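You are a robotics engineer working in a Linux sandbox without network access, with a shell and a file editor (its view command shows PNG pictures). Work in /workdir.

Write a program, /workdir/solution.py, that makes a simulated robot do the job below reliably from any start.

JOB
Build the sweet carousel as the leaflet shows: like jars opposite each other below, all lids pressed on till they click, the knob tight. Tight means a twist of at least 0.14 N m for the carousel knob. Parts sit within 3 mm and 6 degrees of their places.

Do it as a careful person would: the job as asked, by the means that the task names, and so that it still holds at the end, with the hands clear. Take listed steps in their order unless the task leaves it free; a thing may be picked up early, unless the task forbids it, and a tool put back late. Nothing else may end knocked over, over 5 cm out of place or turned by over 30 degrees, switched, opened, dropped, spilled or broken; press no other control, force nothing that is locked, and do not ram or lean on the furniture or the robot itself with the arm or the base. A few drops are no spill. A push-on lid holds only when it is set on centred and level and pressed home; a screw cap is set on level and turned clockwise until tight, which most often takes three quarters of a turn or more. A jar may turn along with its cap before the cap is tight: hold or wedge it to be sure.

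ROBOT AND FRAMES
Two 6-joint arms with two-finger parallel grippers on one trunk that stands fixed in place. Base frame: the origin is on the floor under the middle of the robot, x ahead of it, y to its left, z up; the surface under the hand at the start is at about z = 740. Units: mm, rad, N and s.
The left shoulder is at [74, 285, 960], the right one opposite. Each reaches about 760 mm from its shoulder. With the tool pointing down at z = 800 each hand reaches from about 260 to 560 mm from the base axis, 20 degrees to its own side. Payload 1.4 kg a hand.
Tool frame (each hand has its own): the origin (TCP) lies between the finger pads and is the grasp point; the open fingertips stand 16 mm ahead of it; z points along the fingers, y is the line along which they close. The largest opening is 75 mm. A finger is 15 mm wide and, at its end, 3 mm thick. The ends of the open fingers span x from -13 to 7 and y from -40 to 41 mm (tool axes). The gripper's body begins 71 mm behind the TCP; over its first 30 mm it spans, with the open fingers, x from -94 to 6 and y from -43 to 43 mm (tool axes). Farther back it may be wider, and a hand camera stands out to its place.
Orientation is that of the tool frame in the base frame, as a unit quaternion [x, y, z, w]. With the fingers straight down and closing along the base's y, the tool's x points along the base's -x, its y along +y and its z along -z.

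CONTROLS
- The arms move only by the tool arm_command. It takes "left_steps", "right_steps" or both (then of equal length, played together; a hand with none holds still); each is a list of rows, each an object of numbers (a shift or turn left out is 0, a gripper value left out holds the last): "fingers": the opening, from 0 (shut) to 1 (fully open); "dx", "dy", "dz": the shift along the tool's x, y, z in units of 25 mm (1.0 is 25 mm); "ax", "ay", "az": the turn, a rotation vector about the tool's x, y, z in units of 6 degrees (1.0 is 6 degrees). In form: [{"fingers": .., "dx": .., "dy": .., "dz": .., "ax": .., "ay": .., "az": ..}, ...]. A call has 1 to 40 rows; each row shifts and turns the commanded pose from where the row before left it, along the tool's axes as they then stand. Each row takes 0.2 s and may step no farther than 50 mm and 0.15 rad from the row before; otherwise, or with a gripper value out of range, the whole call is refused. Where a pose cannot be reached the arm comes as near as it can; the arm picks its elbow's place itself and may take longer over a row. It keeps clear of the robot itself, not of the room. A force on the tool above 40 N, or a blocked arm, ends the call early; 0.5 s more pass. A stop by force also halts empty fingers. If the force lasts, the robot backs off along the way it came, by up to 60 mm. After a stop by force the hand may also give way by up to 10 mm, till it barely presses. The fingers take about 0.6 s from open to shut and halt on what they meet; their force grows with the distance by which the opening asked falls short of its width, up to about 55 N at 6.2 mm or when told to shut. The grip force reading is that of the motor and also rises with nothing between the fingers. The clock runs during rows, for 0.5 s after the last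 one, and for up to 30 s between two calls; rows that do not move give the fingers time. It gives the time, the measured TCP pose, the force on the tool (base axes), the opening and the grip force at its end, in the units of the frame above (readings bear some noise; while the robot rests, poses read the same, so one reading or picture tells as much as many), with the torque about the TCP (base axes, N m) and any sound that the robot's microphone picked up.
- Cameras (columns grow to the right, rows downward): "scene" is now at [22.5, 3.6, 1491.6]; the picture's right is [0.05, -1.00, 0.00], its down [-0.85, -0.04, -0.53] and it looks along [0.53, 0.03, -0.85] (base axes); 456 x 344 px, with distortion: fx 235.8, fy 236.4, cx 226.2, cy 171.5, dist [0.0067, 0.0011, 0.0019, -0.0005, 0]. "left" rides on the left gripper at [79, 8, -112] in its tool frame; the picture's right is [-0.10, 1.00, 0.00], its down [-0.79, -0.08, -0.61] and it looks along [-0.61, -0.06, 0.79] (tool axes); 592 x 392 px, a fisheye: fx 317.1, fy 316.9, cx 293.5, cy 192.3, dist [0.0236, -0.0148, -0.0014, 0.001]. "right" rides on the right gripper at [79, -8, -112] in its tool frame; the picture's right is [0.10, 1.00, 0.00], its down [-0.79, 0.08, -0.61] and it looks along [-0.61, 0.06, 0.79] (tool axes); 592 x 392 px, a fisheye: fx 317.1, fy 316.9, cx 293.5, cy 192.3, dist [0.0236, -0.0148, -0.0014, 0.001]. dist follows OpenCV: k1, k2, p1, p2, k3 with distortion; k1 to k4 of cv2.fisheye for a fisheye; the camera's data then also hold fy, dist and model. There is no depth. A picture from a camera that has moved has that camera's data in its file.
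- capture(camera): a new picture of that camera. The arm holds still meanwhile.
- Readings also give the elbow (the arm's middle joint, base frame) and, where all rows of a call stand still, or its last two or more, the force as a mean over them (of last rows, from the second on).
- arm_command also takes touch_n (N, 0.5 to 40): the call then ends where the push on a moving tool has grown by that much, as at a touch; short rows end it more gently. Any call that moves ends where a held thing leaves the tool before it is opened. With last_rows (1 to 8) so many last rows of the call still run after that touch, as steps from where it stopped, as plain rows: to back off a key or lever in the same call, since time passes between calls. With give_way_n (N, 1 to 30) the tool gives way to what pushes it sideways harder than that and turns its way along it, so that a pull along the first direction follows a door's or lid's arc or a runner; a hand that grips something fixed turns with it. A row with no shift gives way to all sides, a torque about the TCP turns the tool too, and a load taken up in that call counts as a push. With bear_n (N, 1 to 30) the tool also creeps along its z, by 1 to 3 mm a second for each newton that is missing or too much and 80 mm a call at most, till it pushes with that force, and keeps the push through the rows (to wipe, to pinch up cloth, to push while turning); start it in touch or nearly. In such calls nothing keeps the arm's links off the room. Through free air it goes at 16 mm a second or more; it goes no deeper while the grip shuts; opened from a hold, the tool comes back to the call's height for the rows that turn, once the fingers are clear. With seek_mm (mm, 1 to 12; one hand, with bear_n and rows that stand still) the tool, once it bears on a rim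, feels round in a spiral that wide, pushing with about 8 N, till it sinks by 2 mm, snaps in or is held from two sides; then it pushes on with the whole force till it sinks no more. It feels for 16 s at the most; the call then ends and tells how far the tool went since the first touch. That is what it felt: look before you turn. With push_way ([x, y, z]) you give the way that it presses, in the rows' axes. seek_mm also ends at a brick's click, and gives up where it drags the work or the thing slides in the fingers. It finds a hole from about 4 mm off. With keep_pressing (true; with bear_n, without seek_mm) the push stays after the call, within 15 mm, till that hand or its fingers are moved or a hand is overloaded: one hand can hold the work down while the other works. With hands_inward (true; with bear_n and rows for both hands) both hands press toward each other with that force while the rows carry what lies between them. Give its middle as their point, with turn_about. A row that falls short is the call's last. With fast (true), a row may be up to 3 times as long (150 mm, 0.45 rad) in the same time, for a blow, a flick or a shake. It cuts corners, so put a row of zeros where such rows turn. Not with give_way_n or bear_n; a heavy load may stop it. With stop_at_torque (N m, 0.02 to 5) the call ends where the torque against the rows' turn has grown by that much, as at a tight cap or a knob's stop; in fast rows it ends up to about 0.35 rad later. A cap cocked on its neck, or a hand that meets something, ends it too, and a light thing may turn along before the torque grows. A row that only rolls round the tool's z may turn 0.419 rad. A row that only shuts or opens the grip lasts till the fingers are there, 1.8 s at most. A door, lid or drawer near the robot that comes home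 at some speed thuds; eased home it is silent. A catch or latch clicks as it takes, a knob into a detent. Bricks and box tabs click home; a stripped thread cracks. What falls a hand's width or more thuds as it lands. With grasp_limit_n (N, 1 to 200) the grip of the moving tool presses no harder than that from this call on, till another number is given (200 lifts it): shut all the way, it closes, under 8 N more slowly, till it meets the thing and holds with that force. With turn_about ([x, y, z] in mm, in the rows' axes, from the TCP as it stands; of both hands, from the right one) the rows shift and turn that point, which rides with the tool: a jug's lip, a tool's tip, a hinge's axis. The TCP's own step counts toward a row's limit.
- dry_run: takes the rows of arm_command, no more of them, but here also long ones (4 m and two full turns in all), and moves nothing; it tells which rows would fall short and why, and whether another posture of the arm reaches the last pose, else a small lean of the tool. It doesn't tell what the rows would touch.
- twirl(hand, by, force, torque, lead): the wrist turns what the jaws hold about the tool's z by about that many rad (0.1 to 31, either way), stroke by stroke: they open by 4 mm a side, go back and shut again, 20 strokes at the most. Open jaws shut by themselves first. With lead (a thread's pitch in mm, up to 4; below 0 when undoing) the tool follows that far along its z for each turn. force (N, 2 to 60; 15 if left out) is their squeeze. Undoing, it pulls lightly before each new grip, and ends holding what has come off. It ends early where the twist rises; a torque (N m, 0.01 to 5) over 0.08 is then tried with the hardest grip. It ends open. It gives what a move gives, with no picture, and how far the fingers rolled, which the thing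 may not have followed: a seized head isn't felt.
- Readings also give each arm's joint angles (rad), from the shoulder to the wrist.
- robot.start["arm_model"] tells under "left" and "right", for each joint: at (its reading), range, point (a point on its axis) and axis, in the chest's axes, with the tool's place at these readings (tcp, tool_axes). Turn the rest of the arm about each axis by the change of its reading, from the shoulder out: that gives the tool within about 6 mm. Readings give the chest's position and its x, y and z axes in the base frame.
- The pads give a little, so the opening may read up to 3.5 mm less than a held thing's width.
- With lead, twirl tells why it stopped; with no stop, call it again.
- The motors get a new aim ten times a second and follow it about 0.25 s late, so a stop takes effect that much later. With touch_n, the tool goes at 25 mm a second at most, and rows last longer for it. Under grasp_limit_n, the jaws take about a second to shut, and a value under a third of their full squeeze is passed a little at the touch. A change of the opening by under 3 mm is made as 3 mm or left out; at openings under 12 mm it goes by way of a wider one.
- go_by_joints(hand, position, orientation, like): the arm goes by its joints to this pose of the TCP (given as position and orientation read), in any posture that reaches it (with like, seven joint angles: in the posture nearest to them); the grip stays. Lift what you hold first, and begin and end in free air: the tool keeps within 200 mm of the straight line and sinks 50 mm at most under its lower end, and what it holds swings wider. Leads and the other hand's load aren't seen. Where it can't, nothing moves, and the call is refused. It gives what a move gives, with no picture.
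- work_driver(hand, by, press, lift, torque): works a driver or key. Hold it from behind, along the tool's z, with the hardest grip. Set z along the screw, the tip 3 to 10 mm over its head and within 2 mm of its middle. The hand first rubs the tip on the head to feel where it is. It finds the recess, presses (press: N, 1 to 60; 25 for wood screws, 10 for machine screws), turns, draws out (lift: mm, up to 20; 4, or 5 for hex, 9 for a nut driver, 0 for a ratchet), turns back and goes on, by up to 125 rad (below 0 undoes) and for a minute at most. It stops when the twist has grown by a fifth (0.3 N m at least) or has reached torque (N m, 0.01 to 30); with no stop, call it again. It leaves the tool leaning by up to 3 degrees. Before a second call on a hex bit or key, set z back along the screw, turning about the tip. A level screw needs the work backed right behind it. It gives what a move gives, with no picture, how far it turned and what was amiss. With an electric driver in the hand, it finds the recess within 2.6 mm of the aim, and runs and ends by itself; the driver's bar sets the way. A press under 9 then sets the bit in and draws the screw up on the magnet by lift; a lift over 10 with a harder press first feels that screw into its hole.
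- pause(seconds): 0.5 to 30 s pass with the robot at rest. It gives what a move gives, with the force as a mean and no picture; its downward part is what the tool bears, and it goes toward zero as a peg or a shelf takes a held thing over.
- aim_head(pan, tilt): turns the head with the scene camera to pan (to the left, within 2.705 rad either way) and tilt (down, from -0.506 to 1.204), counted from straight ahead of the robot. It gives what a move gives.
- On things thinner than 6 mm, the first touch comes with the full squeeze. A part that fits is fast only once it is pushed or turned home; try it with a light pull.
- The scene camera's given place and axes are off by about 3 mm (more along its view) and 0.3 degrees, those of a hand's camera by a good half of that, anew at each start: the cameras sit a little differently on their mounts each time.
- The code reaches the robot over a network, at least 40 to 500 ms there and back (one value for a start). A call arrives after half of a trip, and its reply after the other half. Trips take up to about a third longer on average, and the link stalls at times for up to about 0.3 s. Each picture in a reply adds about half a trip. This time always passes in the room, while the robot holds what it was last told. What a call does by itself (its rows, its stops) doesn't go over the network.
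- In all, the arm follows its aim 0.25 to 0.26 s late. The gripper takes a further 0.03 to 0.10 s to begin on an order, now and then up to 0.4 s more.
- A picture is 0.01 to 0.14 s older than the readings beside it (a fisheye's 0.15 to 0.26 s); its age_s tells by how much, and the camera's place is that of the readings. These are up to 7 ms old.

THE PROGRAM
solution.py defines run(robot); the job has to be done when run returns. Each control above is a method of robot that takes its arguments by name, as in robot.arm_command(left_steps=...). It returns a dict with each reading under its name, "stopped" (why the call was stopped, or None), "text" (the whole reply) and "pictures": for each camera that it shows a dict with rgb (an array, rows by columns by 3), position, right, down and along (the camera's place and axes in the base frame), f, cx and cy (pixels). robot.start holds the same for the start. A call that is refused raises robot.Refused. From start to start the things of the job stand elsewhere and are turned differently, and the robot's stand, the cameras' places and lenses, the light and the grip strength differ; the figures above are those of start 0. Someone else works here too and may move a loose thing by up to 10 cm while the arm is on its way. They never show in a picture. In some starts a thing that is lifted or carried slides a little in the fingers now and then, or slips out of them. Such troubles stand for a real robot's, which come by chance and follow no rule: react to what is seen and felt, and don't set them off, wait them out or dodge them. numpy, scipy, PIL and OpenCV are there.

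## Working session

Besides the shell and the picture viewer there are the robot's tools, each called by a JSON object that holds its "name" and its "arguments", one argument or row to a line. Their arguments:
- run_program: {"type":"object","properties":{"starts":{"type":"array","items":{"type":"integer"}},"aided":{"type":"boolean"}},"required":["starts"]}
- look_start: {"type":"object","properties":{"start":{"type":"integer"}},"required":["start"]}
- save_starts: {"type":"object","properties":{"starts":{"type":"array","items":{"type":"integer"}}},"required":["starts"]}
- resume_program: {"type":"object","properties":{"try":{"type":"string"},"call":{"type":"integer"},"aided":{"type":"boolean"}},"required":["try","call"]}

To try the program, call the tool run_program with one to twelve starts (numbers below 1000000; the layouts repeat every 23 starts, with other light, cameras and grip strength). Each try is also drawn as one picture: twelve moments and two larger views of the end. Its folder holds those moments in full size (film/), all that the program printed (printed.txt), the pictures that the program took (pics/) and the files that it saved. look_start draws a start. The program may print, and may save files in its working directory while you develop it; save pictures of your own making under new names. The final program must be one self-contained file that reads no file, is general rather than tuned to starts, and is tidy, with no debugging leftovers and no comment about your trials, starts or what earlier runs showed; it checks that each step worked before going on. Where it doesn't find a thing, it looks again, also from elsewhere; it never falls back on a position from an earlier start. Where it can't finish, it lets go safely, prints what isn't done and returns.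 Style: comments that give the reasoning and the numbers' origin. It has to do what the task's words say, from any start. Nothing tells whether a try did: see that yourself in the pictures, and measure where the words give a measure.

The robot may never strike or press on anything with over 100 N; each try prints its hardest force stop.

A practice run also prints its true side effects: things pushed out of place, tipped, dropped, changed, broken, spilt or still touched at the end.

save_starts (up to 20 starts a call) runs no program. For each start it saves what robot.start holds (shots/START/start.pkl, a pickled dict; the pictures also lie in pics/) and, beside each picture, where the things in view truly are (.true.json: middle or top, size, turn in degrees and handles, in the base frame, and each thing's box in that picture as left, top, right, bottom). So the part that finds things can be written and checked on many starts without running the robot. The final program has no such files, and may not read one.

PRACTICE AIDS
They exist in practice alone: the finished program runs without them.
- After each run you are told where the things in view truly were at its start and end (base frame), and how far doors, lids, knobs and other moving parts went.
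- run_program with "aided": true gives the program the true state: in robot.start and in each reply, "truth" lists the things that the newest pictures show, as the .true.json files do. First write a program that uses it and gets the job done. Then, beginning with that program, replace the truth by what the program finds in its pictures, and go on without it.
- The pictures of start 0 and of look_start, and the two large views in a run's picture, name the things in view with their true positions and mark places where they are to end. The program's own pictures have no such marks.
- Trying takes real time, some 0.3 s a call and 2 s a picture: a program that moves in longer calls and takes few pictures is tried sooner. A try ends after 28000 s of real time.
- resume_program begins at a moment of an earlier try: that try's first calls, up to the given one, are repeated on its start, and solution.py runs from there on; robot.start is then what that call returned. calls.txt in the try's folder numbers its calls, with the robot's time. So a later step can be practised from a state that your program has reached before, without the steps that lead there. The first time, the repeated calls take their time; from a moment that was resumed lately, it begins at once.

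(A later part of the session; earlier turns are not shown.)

```bash
cd /workdir; wc -l src/*.py; cat build.sh; cat src/a_base.py src/b_parts.py
```

```text
   168 src/a_base.py
   239 src/b_parts.py
   205 src/c_vision.py
   266 src/d_arm.py
   267 src/e_world.py
   202 src/f_plan.py
   353 src/g_hands.py
   421 src/h_job.py
  2121 total
#!/bin/bash
# build.sh [tail]: joins the modules; with a tail, the development harness is added
cd /workdir; cat src/*.py > solution.py
if [ -n "$1" ]; then cat dev/tap.py dev/xp.py dev/$1.py >> solution.py; fi
python -m py_compile solution.py && wc -l solution.py
"""Builds the sweet carousel in the order of its leaflet.

The arms' readings are several millimetres and degrees off, while the holes leave well under a millimetre of play.
So one Kalman filter holds the errors of both arms and all cameras together with the pose of every part, and each
picture refines it through the parts' edges. Every step is planned from that filter and checked in a new picture.
Units are mm, rad and N; a pose is a 4x4 matrix in the base frame.
"""
import itertools
import re
from collections import namedtuple
from contextlib import contextmanager, suppress

import cv2
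import numpy as np
from scipy.spatial import ConvexHull
from scipy.spatial.transform import Rotation

TABLE = 740.0
UP = np.array([0.0, 0.0, 1.0])
DEG = np.pi / 180


class Trouble(Exception):
    """A step did not work; the text says what was seen or felt."""


# ---------------------------------------------------------------- geometry

def turn(axis, angle):
    """Rotation matrix about the x (0), y (1) or z (2) axis."""
    c, s = np.cos(angle), np.sin(angle)
    i, j = (axis + 1) % 3, (axis + 2) % 3
    R = np.eye(3)
    R[i, i], R[i, j], R[j, i], R[j, j] = c, -s, s, c
    return R


def frame(p=(0, 0, 0), R=None):
    T = np.eye(4)
    T[:3, 3] = p
    if R is not None:
        T[:3, :3] = R
    return T


def invert(T):
    return frame(-T[:3, 3] @ T[:3, :3], T[:3, :3].T)


def apply(T, points):
    return np.asarray(points, float) @ T[:3, :3].T + T[:3, 3]


def nudge(step):
    """The pose change for three shifts followed by a rotation vector."""
    return frame(step[:3], cv2.Rodrigues(np.array(step[3:], float))[0])


def rotvec(R):
    return Rotation.from_matrix(R).as_rotvec()


def adjoint(T):
    """Takes a small motion in the axes of T to the same motion about the base origin."""
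    A = np.zeros((6, 6))
    A[:3, :3] = A[3:, 3:] = T[:3, :3]
    A[:3, 3:] = np.cross(T[:3, 3], T[:3, :3].T).T
    return A


def shifted(T, by):
    return frame(T[:3, 3] + by, T[:3, :3])


def level(T):
    """T turned by the least angle that stands its z axis upright."""
    axis = np.cross(T[:3, 2], UP)
    return frame(T[:3, 3], nudge(np.r_[0, 0, 0, unit(axis) * tilt(T)])[:3, :3] @ T[:3, :3])


def tilt(T):
    return np.arccos(np.clip(T[2, 2], -1, 1))


def unit(v):
    return v / (np.linalg.norm(v, axis=-1, keepdims=True) + 1e-12)


def ray(angle):
    """Level unit vectors at these bearings."""
    return np.stack([np.cos(angle), np.sin(angle), np.zeros_like(angle, dtype=float)], -1)


def bearing(v):
    return np.arctan2(v[..., 1], v[..., 0])


def apart(a, b):
    return np.hypot(a[..., 0] - b[..., 0], a[..., 1] - b[..., 1])


def wrap(angle, period=2 * np.pi):
    return (angle + period / 2) % period - period / 2


def cheapest(options):
    """Of tuples that begin with a cost, the one with the least."""
    return min(options, key=lambda option: option[0])


def attitude(heading, lean):
    """Tool axes with the fingers closing level, tipped from straight down by lean toward the bearing heading."""
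    return turn(2, heading) @ turn(1, np.pi - lean)


# ---------------------------------------------------------------- kinematics
# The link lengths and joint ranges are those of robot.start["arm_model"]; the left arm mirrors the right one.

SIDE = {"left": -1, "right": 1}
UPPER_ARM, FOREARM, ELBOW_OFFSET, WRIST = 263.9, 244.7, 60.0, 71.8
FLANGE_TO_TCP = np.array([43.9, 0.0, 168.5])
Q_LOW = np.array([-2.58, -1.535, 0.035, -1.535, 0.035, -2.059])
Q_HIGH = np.array([3.02, 2.059, 3.054, 1.535, 3.106, 2.059])
# The front left top corner of the plate that carries the arms, measured in pictures and with dry runs.
PLATE = np.array([155.0, 445.0, 850.0])


def shoulder(hand):
    return np.array([60.0, -300.0 * SIDE[hand], 960.0])


def forward(hand, q):
    """The tool pose, and a point on each joint's axis with the direction of that axis."""
    m = SIDE[hand]
    R1 = turn(2, m * q[0])
    R2, R3, R4 = (R1 @ turn(1, a) for a in np.cumsum(q[1:4]))
    R5 = R4 @ turn(0, m * (q[4] - np.pi / 2))
    R6 = R5 @ turn(2, m * q[5])
    points = np.cumsum([shoulder(hand), 20.2 * R1[:, 0], UPPER_ARM * R2[:, 2],
                        R3 @ [-ELBOW_OFFSET, 0, FOREARM], WRIST * R4[:, 2], np.zeros(3)], 0)
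    axes = np.array([m * UP, R1[:, 1], R1[:, 1], R1[:, 1], m * R4[:, 0], m * R5[:, 2]])
    return frame(points[5] + R6 @ FLANGE_TO_TCP, R6), points, axes


def inverse(hand, T):
    """Joint angles with the elbow up; beyond the arm's length they give the stretched arm."""
    m = SIDE[hand]
    w = apply(T, -FLANGE_TO_TCP) - shoulder(hand)
    A = turn(2, -bearing(w)) @ T[:3, :3]
    pitch = np.arctan2(A[0, 2], A[2, 2]) % (2 * np.pi)
    r = np.hypot(w[0], w[1]) - 20.2 - WRIST * np.sin(pitch)
    z = w[2] - WRIST * np.cos(pitch)
    a, b = UPPER_ARM, np.hypot(ELBOW_OFFSET, FOREARM)
    bend = np.arccos(np.clip((r * r + z * z - a * a - b * b) / (2 * a * b), -1, 1))
    q2 = np.arctan2(r, z) - np.arctan2(b * np.sin(bend), a + b * np.cos(bend))
    q3 = bend + np.arctan2(ELBOW_OFFSET, FOREARM)
    return np.array([m * bearing(w), q2, q3, pitch - q2 - q3,
                     np.pi / 2 - m * np.arcsin(np.clip(A[1, 2], -1, 1)), m * np.arctan2(A[1, 0], A[1, 1])])


def joint_motions(points, axes):
    """How each joint moves the tool, as a motion about the base origin."""
    return np.vstack([np.cross(points, axes).T, axes.T])


def joint_torques(points, axes, at, force):
    """Torques (N m) that a force at a point puts on the joints."""
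    return (np.cross(at - points, force) * axes).sum(1) / 1000


# ---------------------------------------------------------------- the parts of the kit
# Sizes were measured in close pictures. A part's own frame has its origin in the middle of its underside.

# An edge is a circle (or the pair of side lines of a cylinder) across which a mix of the colour channels falls.
MIXES = dict(light=(1 / 3, 1 / 3, 1 / 3), dark=(-1 / 3, -1 / 3, -1 / 3), red=(1, -1, 0), shade=(1, 0, 0),
             yellow=(.5, .5, -1), green=(-.5, 1, -.5), purple=(0, -1, 1), blue=(-1, 0, 1), brass=(.2, .6, -1.1),
             either=(0, 0, 0))
Edge = namedtuple("Edge", "form mix radius z z_top middle", defaults=(0.0, (0.0, 0.0)))

# solids: cylinders (radius, bottom, top). grip: the radius where it is taken, the fingertips' usual and greatest height.
# patch: radius and height of a spot that shows the part's colour; tint: that spot's hue range (degrees), least
# saturation and range of brightness, all relative to the table top. weight: N. pockets: their places on a tier.
Kind = namedtuple("Kind", "count solids edges grip patch tint weight pockets", defaults=((),))


def tier(radius, hub_top, pockets, circle, pocket_radius, grip_height, weight):
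    places = [circle * ray(2 * np.pi * i / pockets)[:2] for i in range(pockets)]
    edges = [Edge("top", "red", radius, 10), Edge("bottom", "red", radius, 0), Edge("hole", "shade", 5.1, hub_top)]
    edges += [Edge("hole", "shade", pocket_radius, 9.4, middle=place) for place in places]
    return Kind(1, [(radius, 0, 10), (13, 10, hub_top)], edges, (13, grip_height, hub_top - 12), (30, 10),
                (335, 375, .4, .6, 3), weight, places)


def jar(count, mix, hues, radius, height, label, weight):
    edges = [Edge("low", mix, radius, label[0]), Edge("high", mix, radius, label[1]), Edge("sides", mix, radius, *label)]
    return Kind(count, [(radius, 0, height - 11), (radius - 6, height - 11, height)], edges,
                (radius, .45 * height, height - 22), (radius, np.mean(label)), (*hues, .2, .5, 3.5), weight)


def disc(mix, radius, height):
    return [Edge("top", mix, radius, height), Edge("bottom", mix, radius, 0), Edge("sides", mix, radius, 0, height)]


# In the order of the leaflet.
KINDS = {
    "foot": Kind(1, [(75, 0, 10), (13, 10, 35), (5, 35, 221)],
                 [Edge("top", "dark", 73.95, 8.4), Edge("bottom", "dark", 73.95, 0), Edge("sides", "either", 5, 120, 205),
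                  Edge("sides", "either", 4, 207, 221)],
                 None, (50, 10), (0, 360, 0, .2, .95), 0),
    "washer": Kind(1, [(16, 0, 8)], disc("light", 15.9, 8) + [Edge("crease", "light", 16.1, 8), Edge("hole", "light", 5.4, 8)],
                   (16, 1.5, 3), (11, 8), (0, 360, 0, 1.5, 9), 0.1),
    "large tier": tier(97.6, 30, 4, 64.0, 28.2, 13, 2.6),
    "grape jar": jar(2, "purple", (240, 290), 27, 69, (21.7, 40.7), 1.15),
    "lemon jar": jar(2, "yellow", (42, 75), 27, 69, (21.7, 40.7), 1.15),
    "white lid": Kind(4, [(22, 0, 15)], [Edge("top", "light", 21.35, 15), Edge("crease", "light", 21.9, 13.8),
                                         Edge("bottom", "light", 22, 0), Edge("sides", "light", 22, 0, 14)],
                      (22, 3, 10), (0, 15), (0, 360, 0, 1.5, 9), 0.1),
    "sleeve": Kind(1, [(11, 0, 75)], [Edge("rim", "light", 11, 75), Edge("hole", "light", 5.3, 75), Edge("sides", "either", 11, 0, 75),
                                      Edge("bottom", "either", 11, 0)],
                   (11, 45, 60), (8, 75), (0, 360, 0, .9, 9), 0.5),
    "small tier": tier(81.8, 60, 3, 53.1, 24.2, 30, 2.0),
    "knob": Kind(1, [(8.3, 0, 17), (13.5, 17, 32)],
                 [Edge("dome", "brass", 13.3, 28.7, 33.7), Edge("sides", "brass", 13.3, 17.5, 29),
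                  Edge("bottom", "brass", 8.2, 0), Edge("sides", "brass", 8.2, 0, 17)],
                 (13.5, 15, 24), (5, 28), (25, 60, .4, .4, 4), 0.5),
    "mint jar": jar(3, "green", (115, 170), 23, 57, (17.4, 32.7), 0.7),
    "blue lid": Kind(3, [(19, 0, 14.5)], disc("blue", 18.6, 14.4), (19, 3, 10), (0, 14.4), (205, 238, .35, .8, 5), 0.1),
}

Outline = namedtuple("Outline", "points along outward mix length edge")


def outline(kind, eye):
    """Points on the edges of a part that show from the place eye, all in the part's own frame."""
    pieces = []
    for index, edge in enumerate(KINDS[kind].edges):
        if edge.form == "sides":
            n = max(2, int((edge.z_top - edge.z) / 5))
            graze = np.arccos(min(1, edge.radius / (np.hypot(eye[0], eye[1]) + 1e-9)))
            out = np.repeat(ray(bearing(eye) + np.array([graze, -graze])), n, 0)
            points = edge.radius * out + np.outer(np.tile(np.linspace(edge.z, edge.z_top, n + 2)[1:-1], 2), UP)
            along, shows, length = 0 * out + UP, np.full(2 * n, graze > 1), (edge.z_top - edge.z) / (n + 1)
        else:
            n = int(np.clip(1.6 * edge.radius, 14, 90))
            out = ray(2 * np.pi * (np.arange(n) + .5) / n)
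            points = edge.radius * out + [*edge.middle, edge.z]
            along, length = np.cross(UP, out), 2 * np.pi * edge.radius / n
            view = unit(eye - points)
            side, face = (view * out).sum(1), view[:, 2]
            if edge.form == "dome":
                # The silhouette of a flattened half ball climbs its far side until the surface faces across the view.
                rise = np.arctan2(-side * (edge.z_top - edge.z), face * edge.radius)[:, None]
                points = edge.radius * np.cos(rise) * out + (edge.z + (edge.z_top - edge.z) * np.sin(rise)) * UP
            # A rim is a silhouette where just one of the two surfaces that meet in it faces the camera.
            shows, out = {"top": ((side * face < 0) & (abs(side) > .05), out + UP),
                          "bottom": ((side * face > 0) & (abs(side) > .12), out - UP),
                          "dome": ((side < -.1) & (face > .05), out + UP),
                          "crease": ((side > .2) & (face > .15), out),
                          "rim": (face > .25, out),
                          "hole": (face > .25, -out),
                          "low": (side > .2, 0 * out - UP),
                          "high": (side > .2, 0 * out + UP)}[edge.form]
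        k = shows.sum()
        pieces.append((points[shows], along[shows], out[shows], np.tile(np.float32(MIXES[edge.mix]), (k, 1)),
                       np.full(k, length), np.full(k, index)))
    return Outline(*map(np.concatenate, zip(*pieces)))


# ---------------------------------------------------------------- what is believed, and how firmly

class Belief:
    """An error-state Kalman filter. Each owner holds its own best values and takes corrections through correct()."""

    def __init__(self):
        self.cov = np.zeros((0, 0))
        self.owners = []

    def add(self, owner, spread):
        n, k = len(self.cov), len(spread)
        self.cov = np.pad(self.cov, (0, k))
        self.owners.append(owner)
        owner.states = slice(n, n + k)
        self.loosen(owner, spread)

    def loosen(self, owner, spread):
        self.cov[owner.states, owner.states] += np.diag(np.square(spread))

    def replace(self, states, mapping):
        """The errors of these states become the given linear mapping of all errors."""
        self.cov[states] = mapping @ self.cov
        self.cov[:, states] = self.cov @ mapping.T

    def learn(self, mapping, information, pull):
        """Takes in a measurement of mapping @ errors; pull is its information times the measured value."""
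        spread = self.cov @ mapping.T
        gain = spread @ np.linalg.inv(np.eye(len(pull)) + information @ mapping @ spread)
        self.cov -= gain @ information @ spread.T
        self.cov = (self.cov + self.cov.T) / 2
        change = gain @ pull
        for owner in self.owners:
            owner.correct(change[owner.states])


class Node:
    """A frame that hangs on a parent (None: on the base frame), with six errors along and about its own axes."""

    def __init__(self, belief, parent, local, spread):
        self.belief, self.parent, self.local = belief, parent, local
        belief.add(self, spread)

    def pose(self):
        return self.parent.pose() @ self.local if self.parent else self.local

    def place(self):
        return self.pose()[:3, 3]

    def motion(self):
        """How each error moves this frame, as a motion about the base origin."""
        J = self.parent.motion() if self.parent else np.zeros((6, len(self.belief.cov)))
        J[:, self.states] += adjoint(self.pose())
        return J

    def motion_against(self, other):
        """How each error moves this frame against another one, in this frame's axes."""
        return adjoint(invert(self.pose())) @ (self.motion() - (other.motion() if other else 0))

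    def correct(self, change):
        self.local = self.local @ nudge(change)

    def hang(self, parent, pose, kept, spread):
        """Hangs the frame on a new parent at this pose. kept (6x6) says which of its errors remain."""
        mapping = kept @ self.motion_against(parent)
        self.parent, self.local = parent, invert(parent.pose()) @ pose if parent else pose
        self.belief.replace(self.states, mapping)
        self.belief.loosen(self, spread)

    def reset(self, parent, local, spread):
        """Hangs the frame on a parent anew and forgets what was known of it."""
        self.hang(parent, parent.pose() @ local if parent else local, np.zeros((6, 6)), spread)


def play(across, up=0.0, tipped=0.0, spun=0.0):
    """The spread of a part's six errors, from mm and degrees."""
    return np.array([across, across, up, tipped * DEG, tipped * DEG, spun * DEG])


class Seat(namedtuple("Seat", "host spot catches play")):
    """A place for a part. spot: where its underside ends, in the frame of the host (None: on the table).
    catches: the heights above that at which it can catch on its way down. play: how loosely it sits there."""

    def place(self):
        return apply(self.host.pose(), self.spot) if self.host else np.array(self.spot)

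    def tier(self):
        """The tier that the seat turns with, if any."""
        return self.host and next((part for part in self.host.chain() if part.kind.pockets), None)


class Part(Node):
    def __init__(self, belief, name):
        super().__init__(belief, None, np.eye(4), np.zeros(6))
        self.name, self.kind = name, KINDS[name]
        self.sighting = None    # how it matched the newest picture; None if it was hidden there
        self.credit = 0         # recent pictures that showed it on the table, less those that did not
        self.origin = None      # its find (kind, camera, place), till a second picture has shown it
        self.lost = False       # clearly missing from where it was believed to be
        self.seat = None        # where it was last let go
        self.fitted = False     # seen to sit properly in its seat on the carousel
        self.clicked = False    # a lid that was heard to click on its jar
        self.fast = False       # a lid that is pressed home, or the knob when it is tight
        self.attempts = []      # the arm and the lean of each attempt to bring it somewhere
        self.moves = 0          # how often it was stood elsewhere on the table
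        self.failures = 0       # attempts to make it fast that did not work

    def chain(self):
        """This part and those that bear it, from the top down."""
        return [self] + (self.parent.chain() if isinstance(self.parent, Part) else [])

    def grudge(self, arm, lean):
        """A cost for taking it as before, so that an attempt that did not work is varied."""
        return sum(.4 + .4 * (lean == earlier) for taker, earlier in self.attempts if taker is arm)

    def settle(self, slack=0):
        """Expects the part in its seat again, as loosely as it sits there and by this slack more."""
        host, pose = self.seat.host, self.pose()
        spin = turn(2, bearing((invert(host.pose()) @ pose if host else pose)[:3, 0]))
        spot = self.seat.spot if host else [*pose[:2, 3], TABLE]
        self.reset(host, frame(spot, spin), self.seat.play + slack)

    def spin_unknown(self):
        last = self.states.stop - 1
        return len(self.kind.pockets) > 0 and self.belief.cov[last, last] > (6 * DEG) ** 2

    def spin_by(self, angle, doubt):
        """The part has turned about its axis by this angle, give or take so many degrees."""
        kept = np.diag([1, 1, 1, 1, 1, 0]) @ adjoint(frame(R=turn(2, -angle)))
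        self.hang(self.parent, self.pose() @ frame(R=turn(2, angle)), kept, play(0, spun=doubt))

    @contextmanager
    def turned(self, angle):
        """Imagines the part, and all that it carries, turned by this angle for a moment."""
        local = self.local
        self.local = local @ frame(R=turn(2, angle))
        try:
            yield
        finally:
            self.local = local
```

```bash
cd /workdir; cat src/d_arm.py src/e_world.py
```

```text
# ---------------------------------------------------------------- an arm

FULL_OPENING = 75.0
FINGERTIP = np.array([6.5, 0, 16])      # the corner of the fingers that is lowest when the tool leans
# The joints are springs (N m / rad) with dry friction, so each stops short of its command by a dead band, give or
# take a scatter (rad). All three were fitted to the readings of moves and pushes.
STIFFNESS = np.array([80, 80, 80, 10, 10, 10.0])
DEAD_BAND = np.array([3.3, 10.5, 8, 7.5, 4.5, 4.5]) / 1000
SCATTER = np.array([2.5, 5, 5.5, 6.5, 4, 4]) / 1000
# Mean and spread of the error model: the stand's shift (mm) and tilt; each joint's zero; the links' bending per N m
# at joints 2 to 5; each joint's backlash; and a small rest in each joint that changes as the arm moves on.
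ARM_ERRORS = np.r_[np.zeros(12), .001, .002, .006, .004, np.full(6, -.001), np.zeros(6)]
ARM_SPREADS = np.r_[6, 4, 4, .012, .018, .005, np.full(6, .035), .003, .003, .006, .008, np.full(6, .0015), np.full(6, .0015)]


def blob(middle, radius=0.0, half_height=0.0, rounding=0.0):
    """Everything that can collide is an upright cylinder with a rounded skin; a ball is one of no size."""
    return [*middle, radius, half_height, rounding]


def gaps(a, b):
    """The distance between each of the blobs a and each of the blobs b; below zero where they overlap."""
    a, b = a[:, None], b[None]
    across = apart(a, b) - a[..., 3] - b[..., 3]
    up = abs(a[..., 2] - b[..., 2]) - a[..., 4] - b[..., 4]
    return (np.hypot(np.maximum(across, 0), np.maximum(up, 0)) + np.minimum(np.maximum(across, up), 0)
            - a[..., 5] - b[..., 5])


def finger_balls():
    """One finger, its inner face at y = 0: a wedge 15 mm wide and 3 thick at its end, 70 wide and 22 thick near its
    root, where it flares out to the body's width."""
    balls = [(-70, 12, -57, 9), (-87, 13, -61, 8)]
    for z in (14.5, 6, -3, -13, -25, -39, -54):
        r = np.interp(z, (-55, 14.5), (11, 1.5))
        near, far = 7 - r, np.interp(z, (-62, -43, -11, 15), (-66, -52, -31, -8.6)) + r
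        balls += [(x, r, z, r) for x in np.linspace(near, far, 3 if z > -10 else 4)]
    return np.array(balls)


FINGER = finger_balls()
# The camera's stalk, the gripper's body as the task gives it, and the wrist behind it.
BODY = np.array([(x, 0, -125, 9) for x in (50, 30, 10)] + [(x, y, -80, 15) for x in (-79, -56, -32, -9) for y in (-28, 0, 28)]
                + [(x, y, -67, 4) for x in (-90, -44, 2) for y in (-39, -13, 13, 39)]
                + [(-44, 0, -125, 36), (-44, 0, -168, 40)], float)


class Drive:
    """How to command an arm so that its joints come to rest where they should. Rows are only steps from the robot's
    own aim, which can't be read and creeps a little with each call. A Kalman filter follows that aim, each joint's
    dead band and a passing offset of each joint, from where moves in free air end."""

    def __init__(self, hand, pose):
        self.hand, self.aim = hand, pose
        self.offset, self.dead_band = np.zeros(6), DEAD_BAND.copy()
        self.sense = np.zeros(6)    # which way each joint last moved, from -1 to 1
        self.cov = np.diag(np.r_[np.zeros(12), .3 * DEAD_BAND] ** 2)
        self.doubt(.5)

    def doubt(self, shift, turned=None):
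        """The aim may have moved by so many mm, and have turned by 5 mrad for each unless the angle is given."""
        spread = adjoint(self.aim) * np.repeat([shift, shift / 200 if turned is None else turned], 3)
        self.cov[:6, :6] += spread @ spread.T

    def command(self, q):
        return q + self.offset + self.dead_band * self.sense

    def learn(self, q):
        """The arm has come to rest in free air. q: the joint readings, less the joints' give under the load."""
        fade = np.repeat([1, .85, 1], 6)
        self.offset *= .85
        self.cov = self.cov * np.outer(fade, fade) + np.diag(np.repeat([0, .0015, 0], 6) ** 2)
        T, points, axes = forward(self.hand, self.command(q))
        off, rates = T @ invert(self.aim), joint_motions(points, axes)
        mapping = np.hstack([np.eye(6), -rates, -rates * self.sense])
        noise = rates * SCATTER ** 2 @ rates.T + np.diag(play(.1, .1) ** 2)
        gain = self.cov @ mapping.T @ np.linalg.inv(mapping @ self.cov @ mapping.T + noise)
        change = gain @ np.r_[off[:3, 3], rotvec(off[:3, :3])]
        self.cov -= gain @ mapping @ self.cov
        self.aim = nudge(change[:6]) @ self.aim
        self.offset += change[6:12]
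        self.dead_band = np.clip(self.dead_band + change[12:], 0, 2 * DEAD_BAND)

    def rows_to(self, goal):
        """The rows that take the aim to this pose; each may hold 50 mm and 0.15 rad."""
        step, self.aim = invert(self.aim) @ goal, goal
        n = int(max(np.linalg.norm(step[:3, 3]) / 49, np.linalg.norm(rotvec(step[:3, :3])) / .147)) + 1
        piece = rotvec(step[:3, :3]) / n
        shifts = [step[:3, 3] @ nudge(np.r_[0, 0, 0, i * piece])[:3, :3] / n for i in range(n)]
        return [dict(zip(("dx", "dy", "dz", "ax", "ay", "az"), np.r_[shift / 25, piece / (6 * DEG)].tolist())) for shift in shifts]


class Arm:
    """Knows where its tool truly is, as far as the belief does, and moves it there."""

    def __init__(self, robot, belief, hand):
        self.robot, self.belief, self.hand = robot, belief, hand
        self.errors = ARM_ERRORS.copy()
        belief.add(self, ARM_SPREADS)
        self.held, self.q, self.push = None, None, 0.0
        self.last_lid = None    # the lid that the hand touched last; a click may come as late as when it lets go
        self.read(robot.start)
        self.drive = Drive(hand, self.read_pose)
        self.mount = invert(self.read_pose) @ camera_frame(robot.start["pictures"][hand])
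        self.camera = Node(belief, self, self.mount, play(1.6, 2, .2, .2))
        self.body = np.vstack([[*apply(self.mount, [0, 0, -9]), 17], BODY])

    def read(self, reply):
        self.read_pose = frame(reply[self.hand + "_position"],
                               Rotation.from_quat(reply[self.hand + "_orientation"]).as_matrix())
        self.opening = reply[self.hand + "_gripper_width"]
        if self.last_lid and re.search("snap|click", str(reply.get("heard"))):
            self.last_lid.clicked = True
        self.set_joints(inverse(self.hand, self.read_pose))

    def set_joints(self, q):
        if self.q is not None:
            # The model's small rest is forgotten over a third of a radian of joint travel.
            kept, rest = np.exp(-np.linalg.norm(q - self.q) / .35), slice(self.states.stop - 6, self.states.stop)
            self.errors[-6:] *= kept
            self.belief.replace(rest, kept * np.eye(len(self.belief.cov))[rest])
            self.belief.cov[rest, rest] += np.diag((1 - kept ** 2) * ARM_SPREADS[-6:] ** 2)
        self.q, self.known = q, None

    def correct(self, change):
        self.errors += change
        self.known = None

    def load(self, q, push=0.0):
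        """Joint torques from the weight of what is held, and from pushing down with the fingertips."""
        T, points, axes = forward(self.hand, q)
        weight = self.held.kind.weight if self.held else 0
        return joint_torques(points, axes, apply(T, [0, 0, 8] if self.held else FINGERTIP), (push - weight) * UP)

    def effects(self, q):
        """How the true joint angles depend on the errors that follow the stand's."""
        T, points, axes = forward(self.hand, q)
        torque = self.load(q)
        # Rough weights (N) of the upper arm, forearm, wrist and gripper, each borne by the joints before it.
        for joints, at, weight in ((2, points[1:3].mean(0), 15), (3, points[2:4].mean(0), 10),
                                   (4, points[4], 9), (5, points[5] + 80 * T[:3, 2], 7)):
            torque[:joints] += joint_torques(points, axes, at, -weight * UP)[:joints]
        return np.hstack([np.eye(6), np.diag(torque)[:, 1:5], np.diag(self.drive.sense), np.eye(6)])

    def stand(self):
        return frame(shoulder(self.hand)) @ nudge(self.errors[:6]) @ frame(-shoulder(self.hand))

    def pose(self):
        if self.known is None:
            self.known = self.stand() @ forward(self.hand, self.q + self.effects(self.q) @ self.errors[6:])[0]
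        return self.known

    def motion(self):
        effects = self.effects(self.q)
        _, points, axes = forward(self.hand, self.q + effects @ self.errors[6:])
        J = np.zeros((6, len(self.belief.cov)))
        J[:, self.states] = np.hstack([adjoint(frame(shoulder(self.hand))),
                                       adjoint(self.stand()) @ joint_motions(points, axes) @ effects])
        return J

    def joints_for(self, T):
        """The joint readings at which the tool truly stands at T."""
        q = inverse(self.hand, invert(self.stand()) @ T)
        return q - self.effects(q) @ self.errors[6:]

    def room_in_joints(self, T):
        """How far (rad) the joints stay from their stops at T. An elbow within 0.16 rad of straight counts as one."""
        q = inverse(self.hand, invert(self.stand()) @ T) - self.errors[6:12]
        return min((q - Q_LOW).min(), (Q_HIGH - q).min(), q[2] - .4)

    def balls(self, T, opening):
        """The fingers and the rest of the arm as balls (x, y, z, radius), with the tool at T. The camera comes first
        in the rest, the upper arm's four balls last."""
        fingers = np.vstack([(FINGER + [0, opening / 2, 0, 0]) * [1, side, 1, 1] for side in (1, -1)])
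        _, points, axes = forward(self.hand, inverse(self.hand, T))
        # The fifth joint's motor and its bracket stand out from the wrist, on the side away from the camera.
        out = -SIDE[self.hand] * axes[4]
        links = [(*(points[4] + 66 * out), 38), (*(points[3:5].mean(0) + 45 * out), 38)]
        links += [(*(points[i] + u * (points[i + 1] - points[i])), 48) for i in (2, 1) for u in (.25, .5, .75, 1)]
        fingers, body = (np.c_[apply(T, b[:, :3]), b[:, 3]] for b in (fingers, self.body))
        return fingers, np.vstack([body, links])

    def send(self, aims, opening=None, **options):
        """Plays these commanded poses, at least a row for each; 40 rows fit into a call."""
        drive, rows = self.drive, []
        for aim in aims:
            rows += drive.rows_to(aim)
        if opening is not None:
            rows[0]["fingers"] = float(np.clip(opening / FULL_OPENING, 0, 1))
        for first in range(0, len(rows), 40):
            reply = self.robot.arm_command(**{self.hand + "_steps": rows[first:first + 40]}, **options)
            self.read(reply)
            drive.doubt(.2, 0)
            if "out of reach" in reply["text"]:
                drive.doubt(15)
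            if reply["stopped"]:
                # After a stop the robot aims at where it stands.
                drive.aim, drive.sense, self.push = self.read_pose, np.zeros(6), 0.0
                drive.doubt(3)
                raise Trouble(f"the {self.hand} arm was stopped: {reply['stopped']}")
        return reply

    def follow(self, poses, opening=None, free=True, push=0.0, rest=1):
        """Moves through these true tool poses, pushing down with so many newtons (one figure, or one for each pose).
        Each joint is commanded ahead by its dead band and by its give under the load. free: it ends in free air."""
        # A row that only moves the fingers lasts till they are there.
        drive, before = self.drive, self.q - self.load(self.q, self.push) / STIFFNESS
        aims = [] if opening is None else [drive.aim]
        for T, self.push in zip(poses, np.broadcast_to(push, len(poses))):
            q = self.joints_for(T)
            q -= self.load(q, self.push) / STIFFNESS
            drive.sense, before = np.clip(drive.sense + (q - before) / .003, -1, 1), q
            aims.append(forward(self.hand, drive.command(q))[0])
        reply = self.send(aims + aims[-1:] * rest, opening)
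        if free and self.short_of(poses[-1]) > 8:
            # Either the aim was lost or something is in the way; both call for starting from where the hand is.
            drive.doubt(15)
        if free:
            drive.learn(self.q - self.load(self.q) / STIFFNESS)
        return reply

    def short_of(self, T):
        return np.linalg.norm(self.pose()[:3, 3] - T[:3, 3])

    def move(self, T, step=12, **options):
        """A straight move that starts and ends gently, with rows of this many mm at the most."""
        start = self.pose()
        return self.follow(eased(lambda u: between(start, T, u), start, T, step), **options)

    def strength(self, T):
        """The hardest push (N) at T: an arm counts as blocked once its command runs 130 mm or 0.43 rad ahead."""
        q = self.joints_for(T)
        step = invert(forward(self.hand, q)[0]) @ forward(self.hand, q - self.load(q, 20) / STIFFNESS)[0]
        return 20 * min(125 / np.linalg.norm(step[:3, 3]), .41 / np.linalg.norm(rotvec(step[:3, :3])))

    def grip(self, opening, **options):
        return self.send([self.drive.aim] * 2, opening, **options)


def between(A, B, u):
    return frame(A[:3, 3] + u * (B[:3, 3] - A[:3, 3]), A[:3, :3] @ nudge(np.r_[0, 0, 0, u * rotvec(A[:3, :3].T @ B[:3, :3])])[:3, :3])


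def pace(steps):
    """Shares up to 1 on a cosine's pace, for a way that is so many of its longest steps long."""
    n = max(3, int(np.ceil(np.pi / 2 * steps)))
    return (1 - np.cos(np.pi * np.arange(1, n + 1) / n)) / 2


def eased(path, A, B, step):
    """Poses along path(0..1) from A to B; a radian of turning counts as 300 mm."""
    length = max(np.linalg.norm(B[:3, 3] - A[:3, 3]), 300 * np.linalg.norm(rotvec(A[:3, :3].T @ B[:3, :3])))
    return [path(u) for u in pace(length / step)]


def swung(hand, A, B, u):
    """The pose at the share u of a swing about the shoulder from A to B; it stays in reach where both ends are."""
    hub = frame(shoulder(hand))
    a, b = (bearing(T[:3, 3] - hub[:3, 3]) for T in (A, B))
    flat_a, flat_b = (frame(R=turn(2, -angle)) @ invert(hub) @ T for angle, T in ((a, A), (b, B)))
    flat = between(flat_a, flat_b, u)
    # Far out it keeps to the chord, since an arc would bulge toward whatever stands behind the parts.
    flat[0, 3] = max(min(flat[0, 3], 350), flat[0, 3] * np.cos((b - a) / 2) / np.cos((b - a) * (u - .5)))
    return hub @ frame(R=turn(2, a + u * (b - a))) @ flat


# ---------------------------------------------------------------- the table, its parts and the cameras

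# Parts that can't be mistaken come first, so that they rule out look-alikes: a lid for a washer, a label for the knob.
SEARCH_ORDER = ("large tier", "small tier", "foot", "blue lid", "white lid", "grape jar", "lemon jar", "mint jar",
                "washer", "knob", "sleeve")


class World:
    def __init__(self, robot):
        self.robot, self.belief = robot, Belief()
        self.arms = {hand: Arm(robot, self.belief, hand) for hand in SIDE}
        self.head = Node(self.belief, None, camera_frame(robot.start["pictures"]["scene"]), np.zeros(6))
        self.scene = Node(self.belief, self.head, np.eye(4), play(3, 5, .3, .3))
        self.parts = []
        self.area = np.zeros((1, 3))        # the sides of the parts' first hull, under which there surely is table
        self.ghosts = []                    # finds (kind, camera, place) that another view did not bear out
        self.backdrop = np.zeros((0, 6))    # blobs for what stands on the table behind the parts
        eye = self.head.pose()
        # The head starts out turned to the work.
        self.middle = eye[:3, 3] + eye[:3, 2] * (TABLE - eye[2, 3]) / eye[2, 2]

    def named(self, name):
        return [part for part in self.parts if part.name == name]

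    def add(self, name):
        self.parts.append(Part(self.belief, name))
        return self.parts[-1]

    def shoot(self, camera):
        picture = self.robot.capture(camera=camera)["pictures"][camera]
        if camera == "scene":
            self.head.local = camera_frame(picture)
            return Shot(picture, self.scene)
        arm = self.arms[camera]
        # The picture's data give the tool's axes to more digits than the readings do.
        arm.set_joints(inverse(camera, frame(arm.read_pose[:3, 3], (camera_frame(picture) @ invert(arm.mount))[:3, :3])))
        shot = Shot(picture, arm.camera)
        finger = np.array([(7, 0, 16), (7, 3, 16), (-9, 0, 16), (7, 23, -55), (7, 23, -70), (7, 0, -70), (-68, 0, -62)])
        shapes = [(1, (finger + [0, arm.opening / 2, 0]) * [1, side, 1]) for side in (1, -1)]
        shapes += [(2, [(7, y, z) for y in (-55, 0, 55) for z in (-60, -130)] + [(-68, y, -60) for y in (-40, 40)])]
        for mark, corners in shapes:
            hull = cv2.convexHull(shot.pixels(apply(invert(arm.camera.local), corners)).astype(np.int32))
            cv2.fillConvexPoly(shot.blocked, hull, mark)
        shot.blocked = cv2.dilate(shot.blocked, np.ones((11, 11), np.uint8))
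        return shot

    def loose(self, part):
        """Whether it stands on the table with nothing on it, or only a lid that has clicked."""
        return part.parent is None and not any(other.parent is part and not other.clicked for other in self.parts)

    def seen(self, part):
        return part.sighting is not None and part.sighting.share > 0

    def missed(self, part):
        """Whether the newest picture should have shown the part, but did not."""
        return part.sighting is not None and part.sighting.share == 0

    def lose(self, part):
        """The part isn't where it was believed to be; it will be looked for on the table."""
        for other in self.parts:
            if other.parent is part and not other.clicked:
                self.lose(other)
        part.reset(None, frame([*part.place()[:2], TABLE]), play(10))
        self.ghosts += [part.origin] if part.origin else []
        part.lost, part.fitted, part.seat, part.origin = True, False, None, None

    def outside(self, places):
        """About how far these places lie outside the area in which the parts were first found."""
        return (places[:, :2] @ self.area[:, :2].T + self.area[:, 2]).max(1)

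    def outlines(self, shot, parts):
        """The unhidden outline of each of these parts."""
        eye = shot.camera.pose()[:3, 3]
        poses = {part: part.pose() for part in self.parts if not part.lost}
        balls = np.vstack([np.vstack(arm.balls(arm.pose(), arm.opening)) + [0, 0, 0, 4]
                           for arm in self.arms.values() if arm.camera is not shot.camera])
        lines = {}
        for part in parts:
            T = poses[part]
            line = outline(part.name, apply(invert(T), eye))
            if part.parent:
                # Off the table, a white part may show against the still whiter leaflet.
                line.mix[(line.mix > 0).all(1)] = 0
            # Others are grown by a millimetre, as an edge right beside theirs is spoilt; the part itself is shrunk.
            near = [(other, pose, -1.5 if other is part else 1) for other, pose in poses.items()
                    if np.linalg.norm(np.cross(pose[:3, 3] - eye, unit(T[:3, 3] - eye))) < 330]
            clear = ~hidden(eye, apply(T, line.points), near, balls)
            lines[part] = Outline(*(column[clear] for column in line))
        return lines

    def look(self, camera):
        """Takes a picture and lets every part that shows in it correct the belief."""
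        shot = self.shoot(camera)
        tipping = shot.camera.motion()[3:5]
        if np.trace(tipping @ self.belief.cov @ tipping.T) > DEG ** 2:
            # While the camera's own pose is vague, one wrong edge would mislead. A first pass trusts each part little.
            shot.accuracy = 12 * MODEL_ACCURACY
            self.match_all(shot)
            shot.accuracy = MODEL_ACCURACY
        self.match_all(shot)
        for part in self.parts:
            if self.loose(part) and not part.lost:
                # A miss counts where at least 30 px of outline should have shown.
                doubted = self.missed(part) and part.sighting.length > 30 and shot.overlooks(part.place())
                part.credit = min(3, part.credit + self.seen(part) - doubted)
                part.origin = part.origin if part.credit < 2 else None
                if doubted and part.credit <= 0:
                    self.lose(part)
        self.search(shot)
        return shot

    def match_all(self, shot):
        for part in self.parts:
            part.sighting = None
        ahead = [part for part in self.parts if not part.lost and apply(invert(shot.camera.pose()), part.place())[2] > -60]
        # What a tier carries can't be looked for till it is known how the tier is turned.
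        for tier in [part for part in ahead if part.spin_unknown()]:
            self.match_anew(shot, tier)
        lines = self.outlines(shot, [part for part in ahead if part.sighting is None
                                     and not any(host.spin_unknown() for host in part.chain())])

        def clearness(part):
            uv, _, length, _ = shot.trace(part.pose(), lines[part])
            return (length * shot.shows(uv) * lines[part].mix.any(1)).sum() / (1 + len(part.kind.pockets))

        # The clearest go first: each match narrows the search for the next.
        for part in sorted((part for part in lines if len(lines[part].points) >= 10), key=clearness, reverse=True):
            self.match(shot, part, lines[part])

    def doubts(self, part):
        """Ever wider covariances for how a part may have moved unnoticed."""
        if isinstance(part.parent, Arm):
            # A held part can shift and swivel between the pads, but only within their plane.
            modes = adjoint(invert(part.local) @ frame([0, 0, 8]))[:, [0, 2, 4]] * [2.5, 2.5, 4 * DEG]
            return [size * modes @ modes.T for size in (0, 1, 9)]
        return [np.diag(play(across) ** 2) for across in ((0, 7) if self.loose(part) else (0,))]

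    def match(self, shot, part, line):
        mapping = part.motion_against(shot.camera)
        doubts = self.doubts(part)
        for i, doubt in enumerate(doubts):
            seen = fit_outline(shot, part.pose(), line, mapping @ self.belief.cov @ mapping.T + doubt,
                               held=part.parent is shot.camera.parent)
            if seen is None:
                return
            # A part that has moved must match better to be believed. The surprise is a chi-square of few degrees.
            if seen.share > (.62 if i else .45) and seen.surprise < (25 if i + 1 == len(doubts) else 14):
                self.belief.cov[part.states, part.states] += doubt
                self.belief.learn(mapping, seen.information, seen.pull)
                part.sighting = seen
                return
            part.sighting = seen._replace(share=0)

    def match_anew(self, shot, part):
        """Matches a part of which it isn't known how it is turned: a tier first by its rim alone."""
        line = self.outlines(shot, [part])[part]
        if part.kind.pockets:
            self.match(shot, part, Outline(*(column[line.edge < 3] for column in line)))
            if self.missed(part) or not self.find_spin(shot, part):
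                return
            line = self.outlines(shot, [part])[part]
        self.match(shot, part, line)

    def find_spin(self, shot, tier):
        """Fits a tier's pockets and what stands in them at turns 12 degrees apart, to half a pocket's spacing either
        way. True if one turn suits clearly better than the others."""
        mapping = tier.motion_against(shot.camera)
        family = [part for part in self.parts if tier in part.chain()]
        half, tries = np.pi / len(tier.kind.pockets), []
        for angle in np.linspace(-half, half, int(half / (6 * DEG)) + 1):
            cov = mapping @ self.belief.cov @ mapping.T
            cov[5], cov[:, 5] = 0, 0
            cov[5, 5] = (2.5 * DEG) ** 2
            with tier.turned(angle):
                pieces = []
                for part, line in self.outlines(shot, family).items():
                    T = invert(tier.pose()) @ part.pose()
                    line = line._replace(points=apply(T, line.points), along=line.along @ T[:3, :3].T,
                                         outward=line.outward @ T[:3, :3].T)
                    pieces.append([column[(line.edge > 2) | (part is not tier)] for column in line])
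                seen = fit_outline(shot, tier.pose(), Outline(*map(np.concatenate, zip(*pieces))), cov)
            # Short outlines match by chance, so 30 px are counted against each.
            tries.append((seen.share * seen.length / (seen.length + 30), angle + seen.step[5]) if seen else (0, angle))
        share, angle = max(tries)
        clear = share > np.median([share for share, _ in tries]) + .15
        if clear:
            tier.spin_by(angle, 2)
        return clear

    def jostle(self, part, spun=4):
        """After a touch, this part and those that bear it may sit anywhere within their play."""
        *seated, base = part.chain()
        for part in seated:
            part.settle(play(0, spun=spun * bool(part.kind.pockets)))
        self.belief.loosen(base, play(.5))

    def centred(self, part, seat):
        """A held part has gone into its seat, so it stands within a millimetre of the seat's middle."""
        self.belief.loosen(part, play(2))
        self.belief.learn(part.motion_against(seat.host)[:2], np.eye(2), apply(invert(part.pose()), seat.place())[:2])

    def table_colour(self, shot, middle):
        """The median colour of the table top around a place; the parts cover too little of it to matter."""
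        uv = shot.project(grid(middle, 180, 12))
        uv = uv[shot.shows(uv)]
        return np.median(shot.sample(shot.image, uv), 0) if len(uv) > 30 else None

    def search(self, shot):
        """Looks in this picture for parts that were never found, or that are not where they were."""
        for name in SEARCH_ORDER:
            strays = [part for part in self.named(name) if self.loose(part) and (part.lost or self.missed(part))]
            unknown = KINDS[name].count - len(self.named(name))
            if not strays and not unknown:
                continue
            # Someone else moves a thing by 100 mm at the most; a lost one may be anywhere among the others.
            anywhere = unknown or any(part.lost for part in strays)
            middle = self.middle if anywhere else np.r_[np.mean([part.place()[:2] for part in strays], 0), TABLE]
            places = grid(middle, 750 if anywhere else 125 + max(apart(part.place(), middle) for part in strays), 3)
            reach = np.min([apart(places, shoulder(hand)) for hand in SIDE], 0)
            likely = (reach < 800) & (reach > 120) & shot.overlooks(places) & (self.outside(places) < (999 if unknown else 130))
            colour = self.table_colour(shot, middle)
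            if colour is None or not likely.any():
                continue
            for place in self.discover(shot, name, places[likely], colour, strays):
                if any(name == other and camera is shot.camera and apart(place, at) < 15 for other, camera, at in self.ghosts):
                    continue
                nearest = min(strays, key=lambda part: apart(part.place(), place), default=None)
                if nearest and (apart(nearest.place(), place) < 125 or not unknown and nearest.lost):
                    strays.remove(nearest)
                elif unknown:
                    nearest, unknown = self.add(name), unknown - 1
                else:
                    continue
                nearest.reset(None, frame(place), play(6, spun=40 * bool(KINDS[name].pockets)))
                nearest.lost, nearest.credit, nearest.origin = False, 1, (name, shot.camera, place)
                self.match_anew(shot, nearest)

    def discover(self, shot, name, places, colour, strays):
        """Places at which the picture shows a part of this kind that no known part accounts for, best first."""
        kind, eye = KINDS[name], shot.camera.pose()[:3, 3]
        known = [(part, part.pose(), 1) for part in self.parts if not part.lost and part not in strays]
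        found = []
        for score, place in candidates(shot, name, places, colour):
            patch = place + kind.patch[0] * ray(bearing(eye - place)) + kind.patch[1] * UP
            if hidden(eye, eye + 2 * (patch - eye)[None], known, np.zeros((0, 4)))[0] or any(
                    T[2, 3] < TABLE + 20 and apart(T[:3, 3], place) < part.kind.solids[0][0] + kind.solids[0][0] - 6
                    for part, T, _ in known):
                continue
            # A thing that stands on the table has table around it, unlike a drawing on the leaflet.
            uv = shot.project(place + (kind.solids[0][0] + 16) * ray(np.arange(24) * 15 * DEG))
            around = tinted(shot.sample(shot.image, uv) / colour, (0, 360, 0, .5, 1.6)).mean()
            line = outline(name, eye - place)
            line = Outline(*(column[line.edge < 3] for column in line))
            clear = ~hidden(eye, line.points + place, known, np.zeros((0, 4)))
            seen = fit_outline(shot, frame(place), Outline(*(column[clear] for column in line)), np.diag(play(3, .5) ** 2))
            if seen and seen.share > .6 and around > .4 and score > .3:
                found.append((score + seen.share + around / 2, place + seen.step[:3] * [1, 1, 0]))
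        return [place for _, place in sorted(found, key=lambda entry: -entry[0])]


def grid(middle, radius, step):
    """Places on the table within a circle."""
    steps = np.arange(-radius, radius, step)
    places = np.stack(np.meshgrid(steps + middle[0], steps + middle[1], [TABLE]), -1).reshape(-1, 3)
    return places[apart(places, middle) < radius]
```

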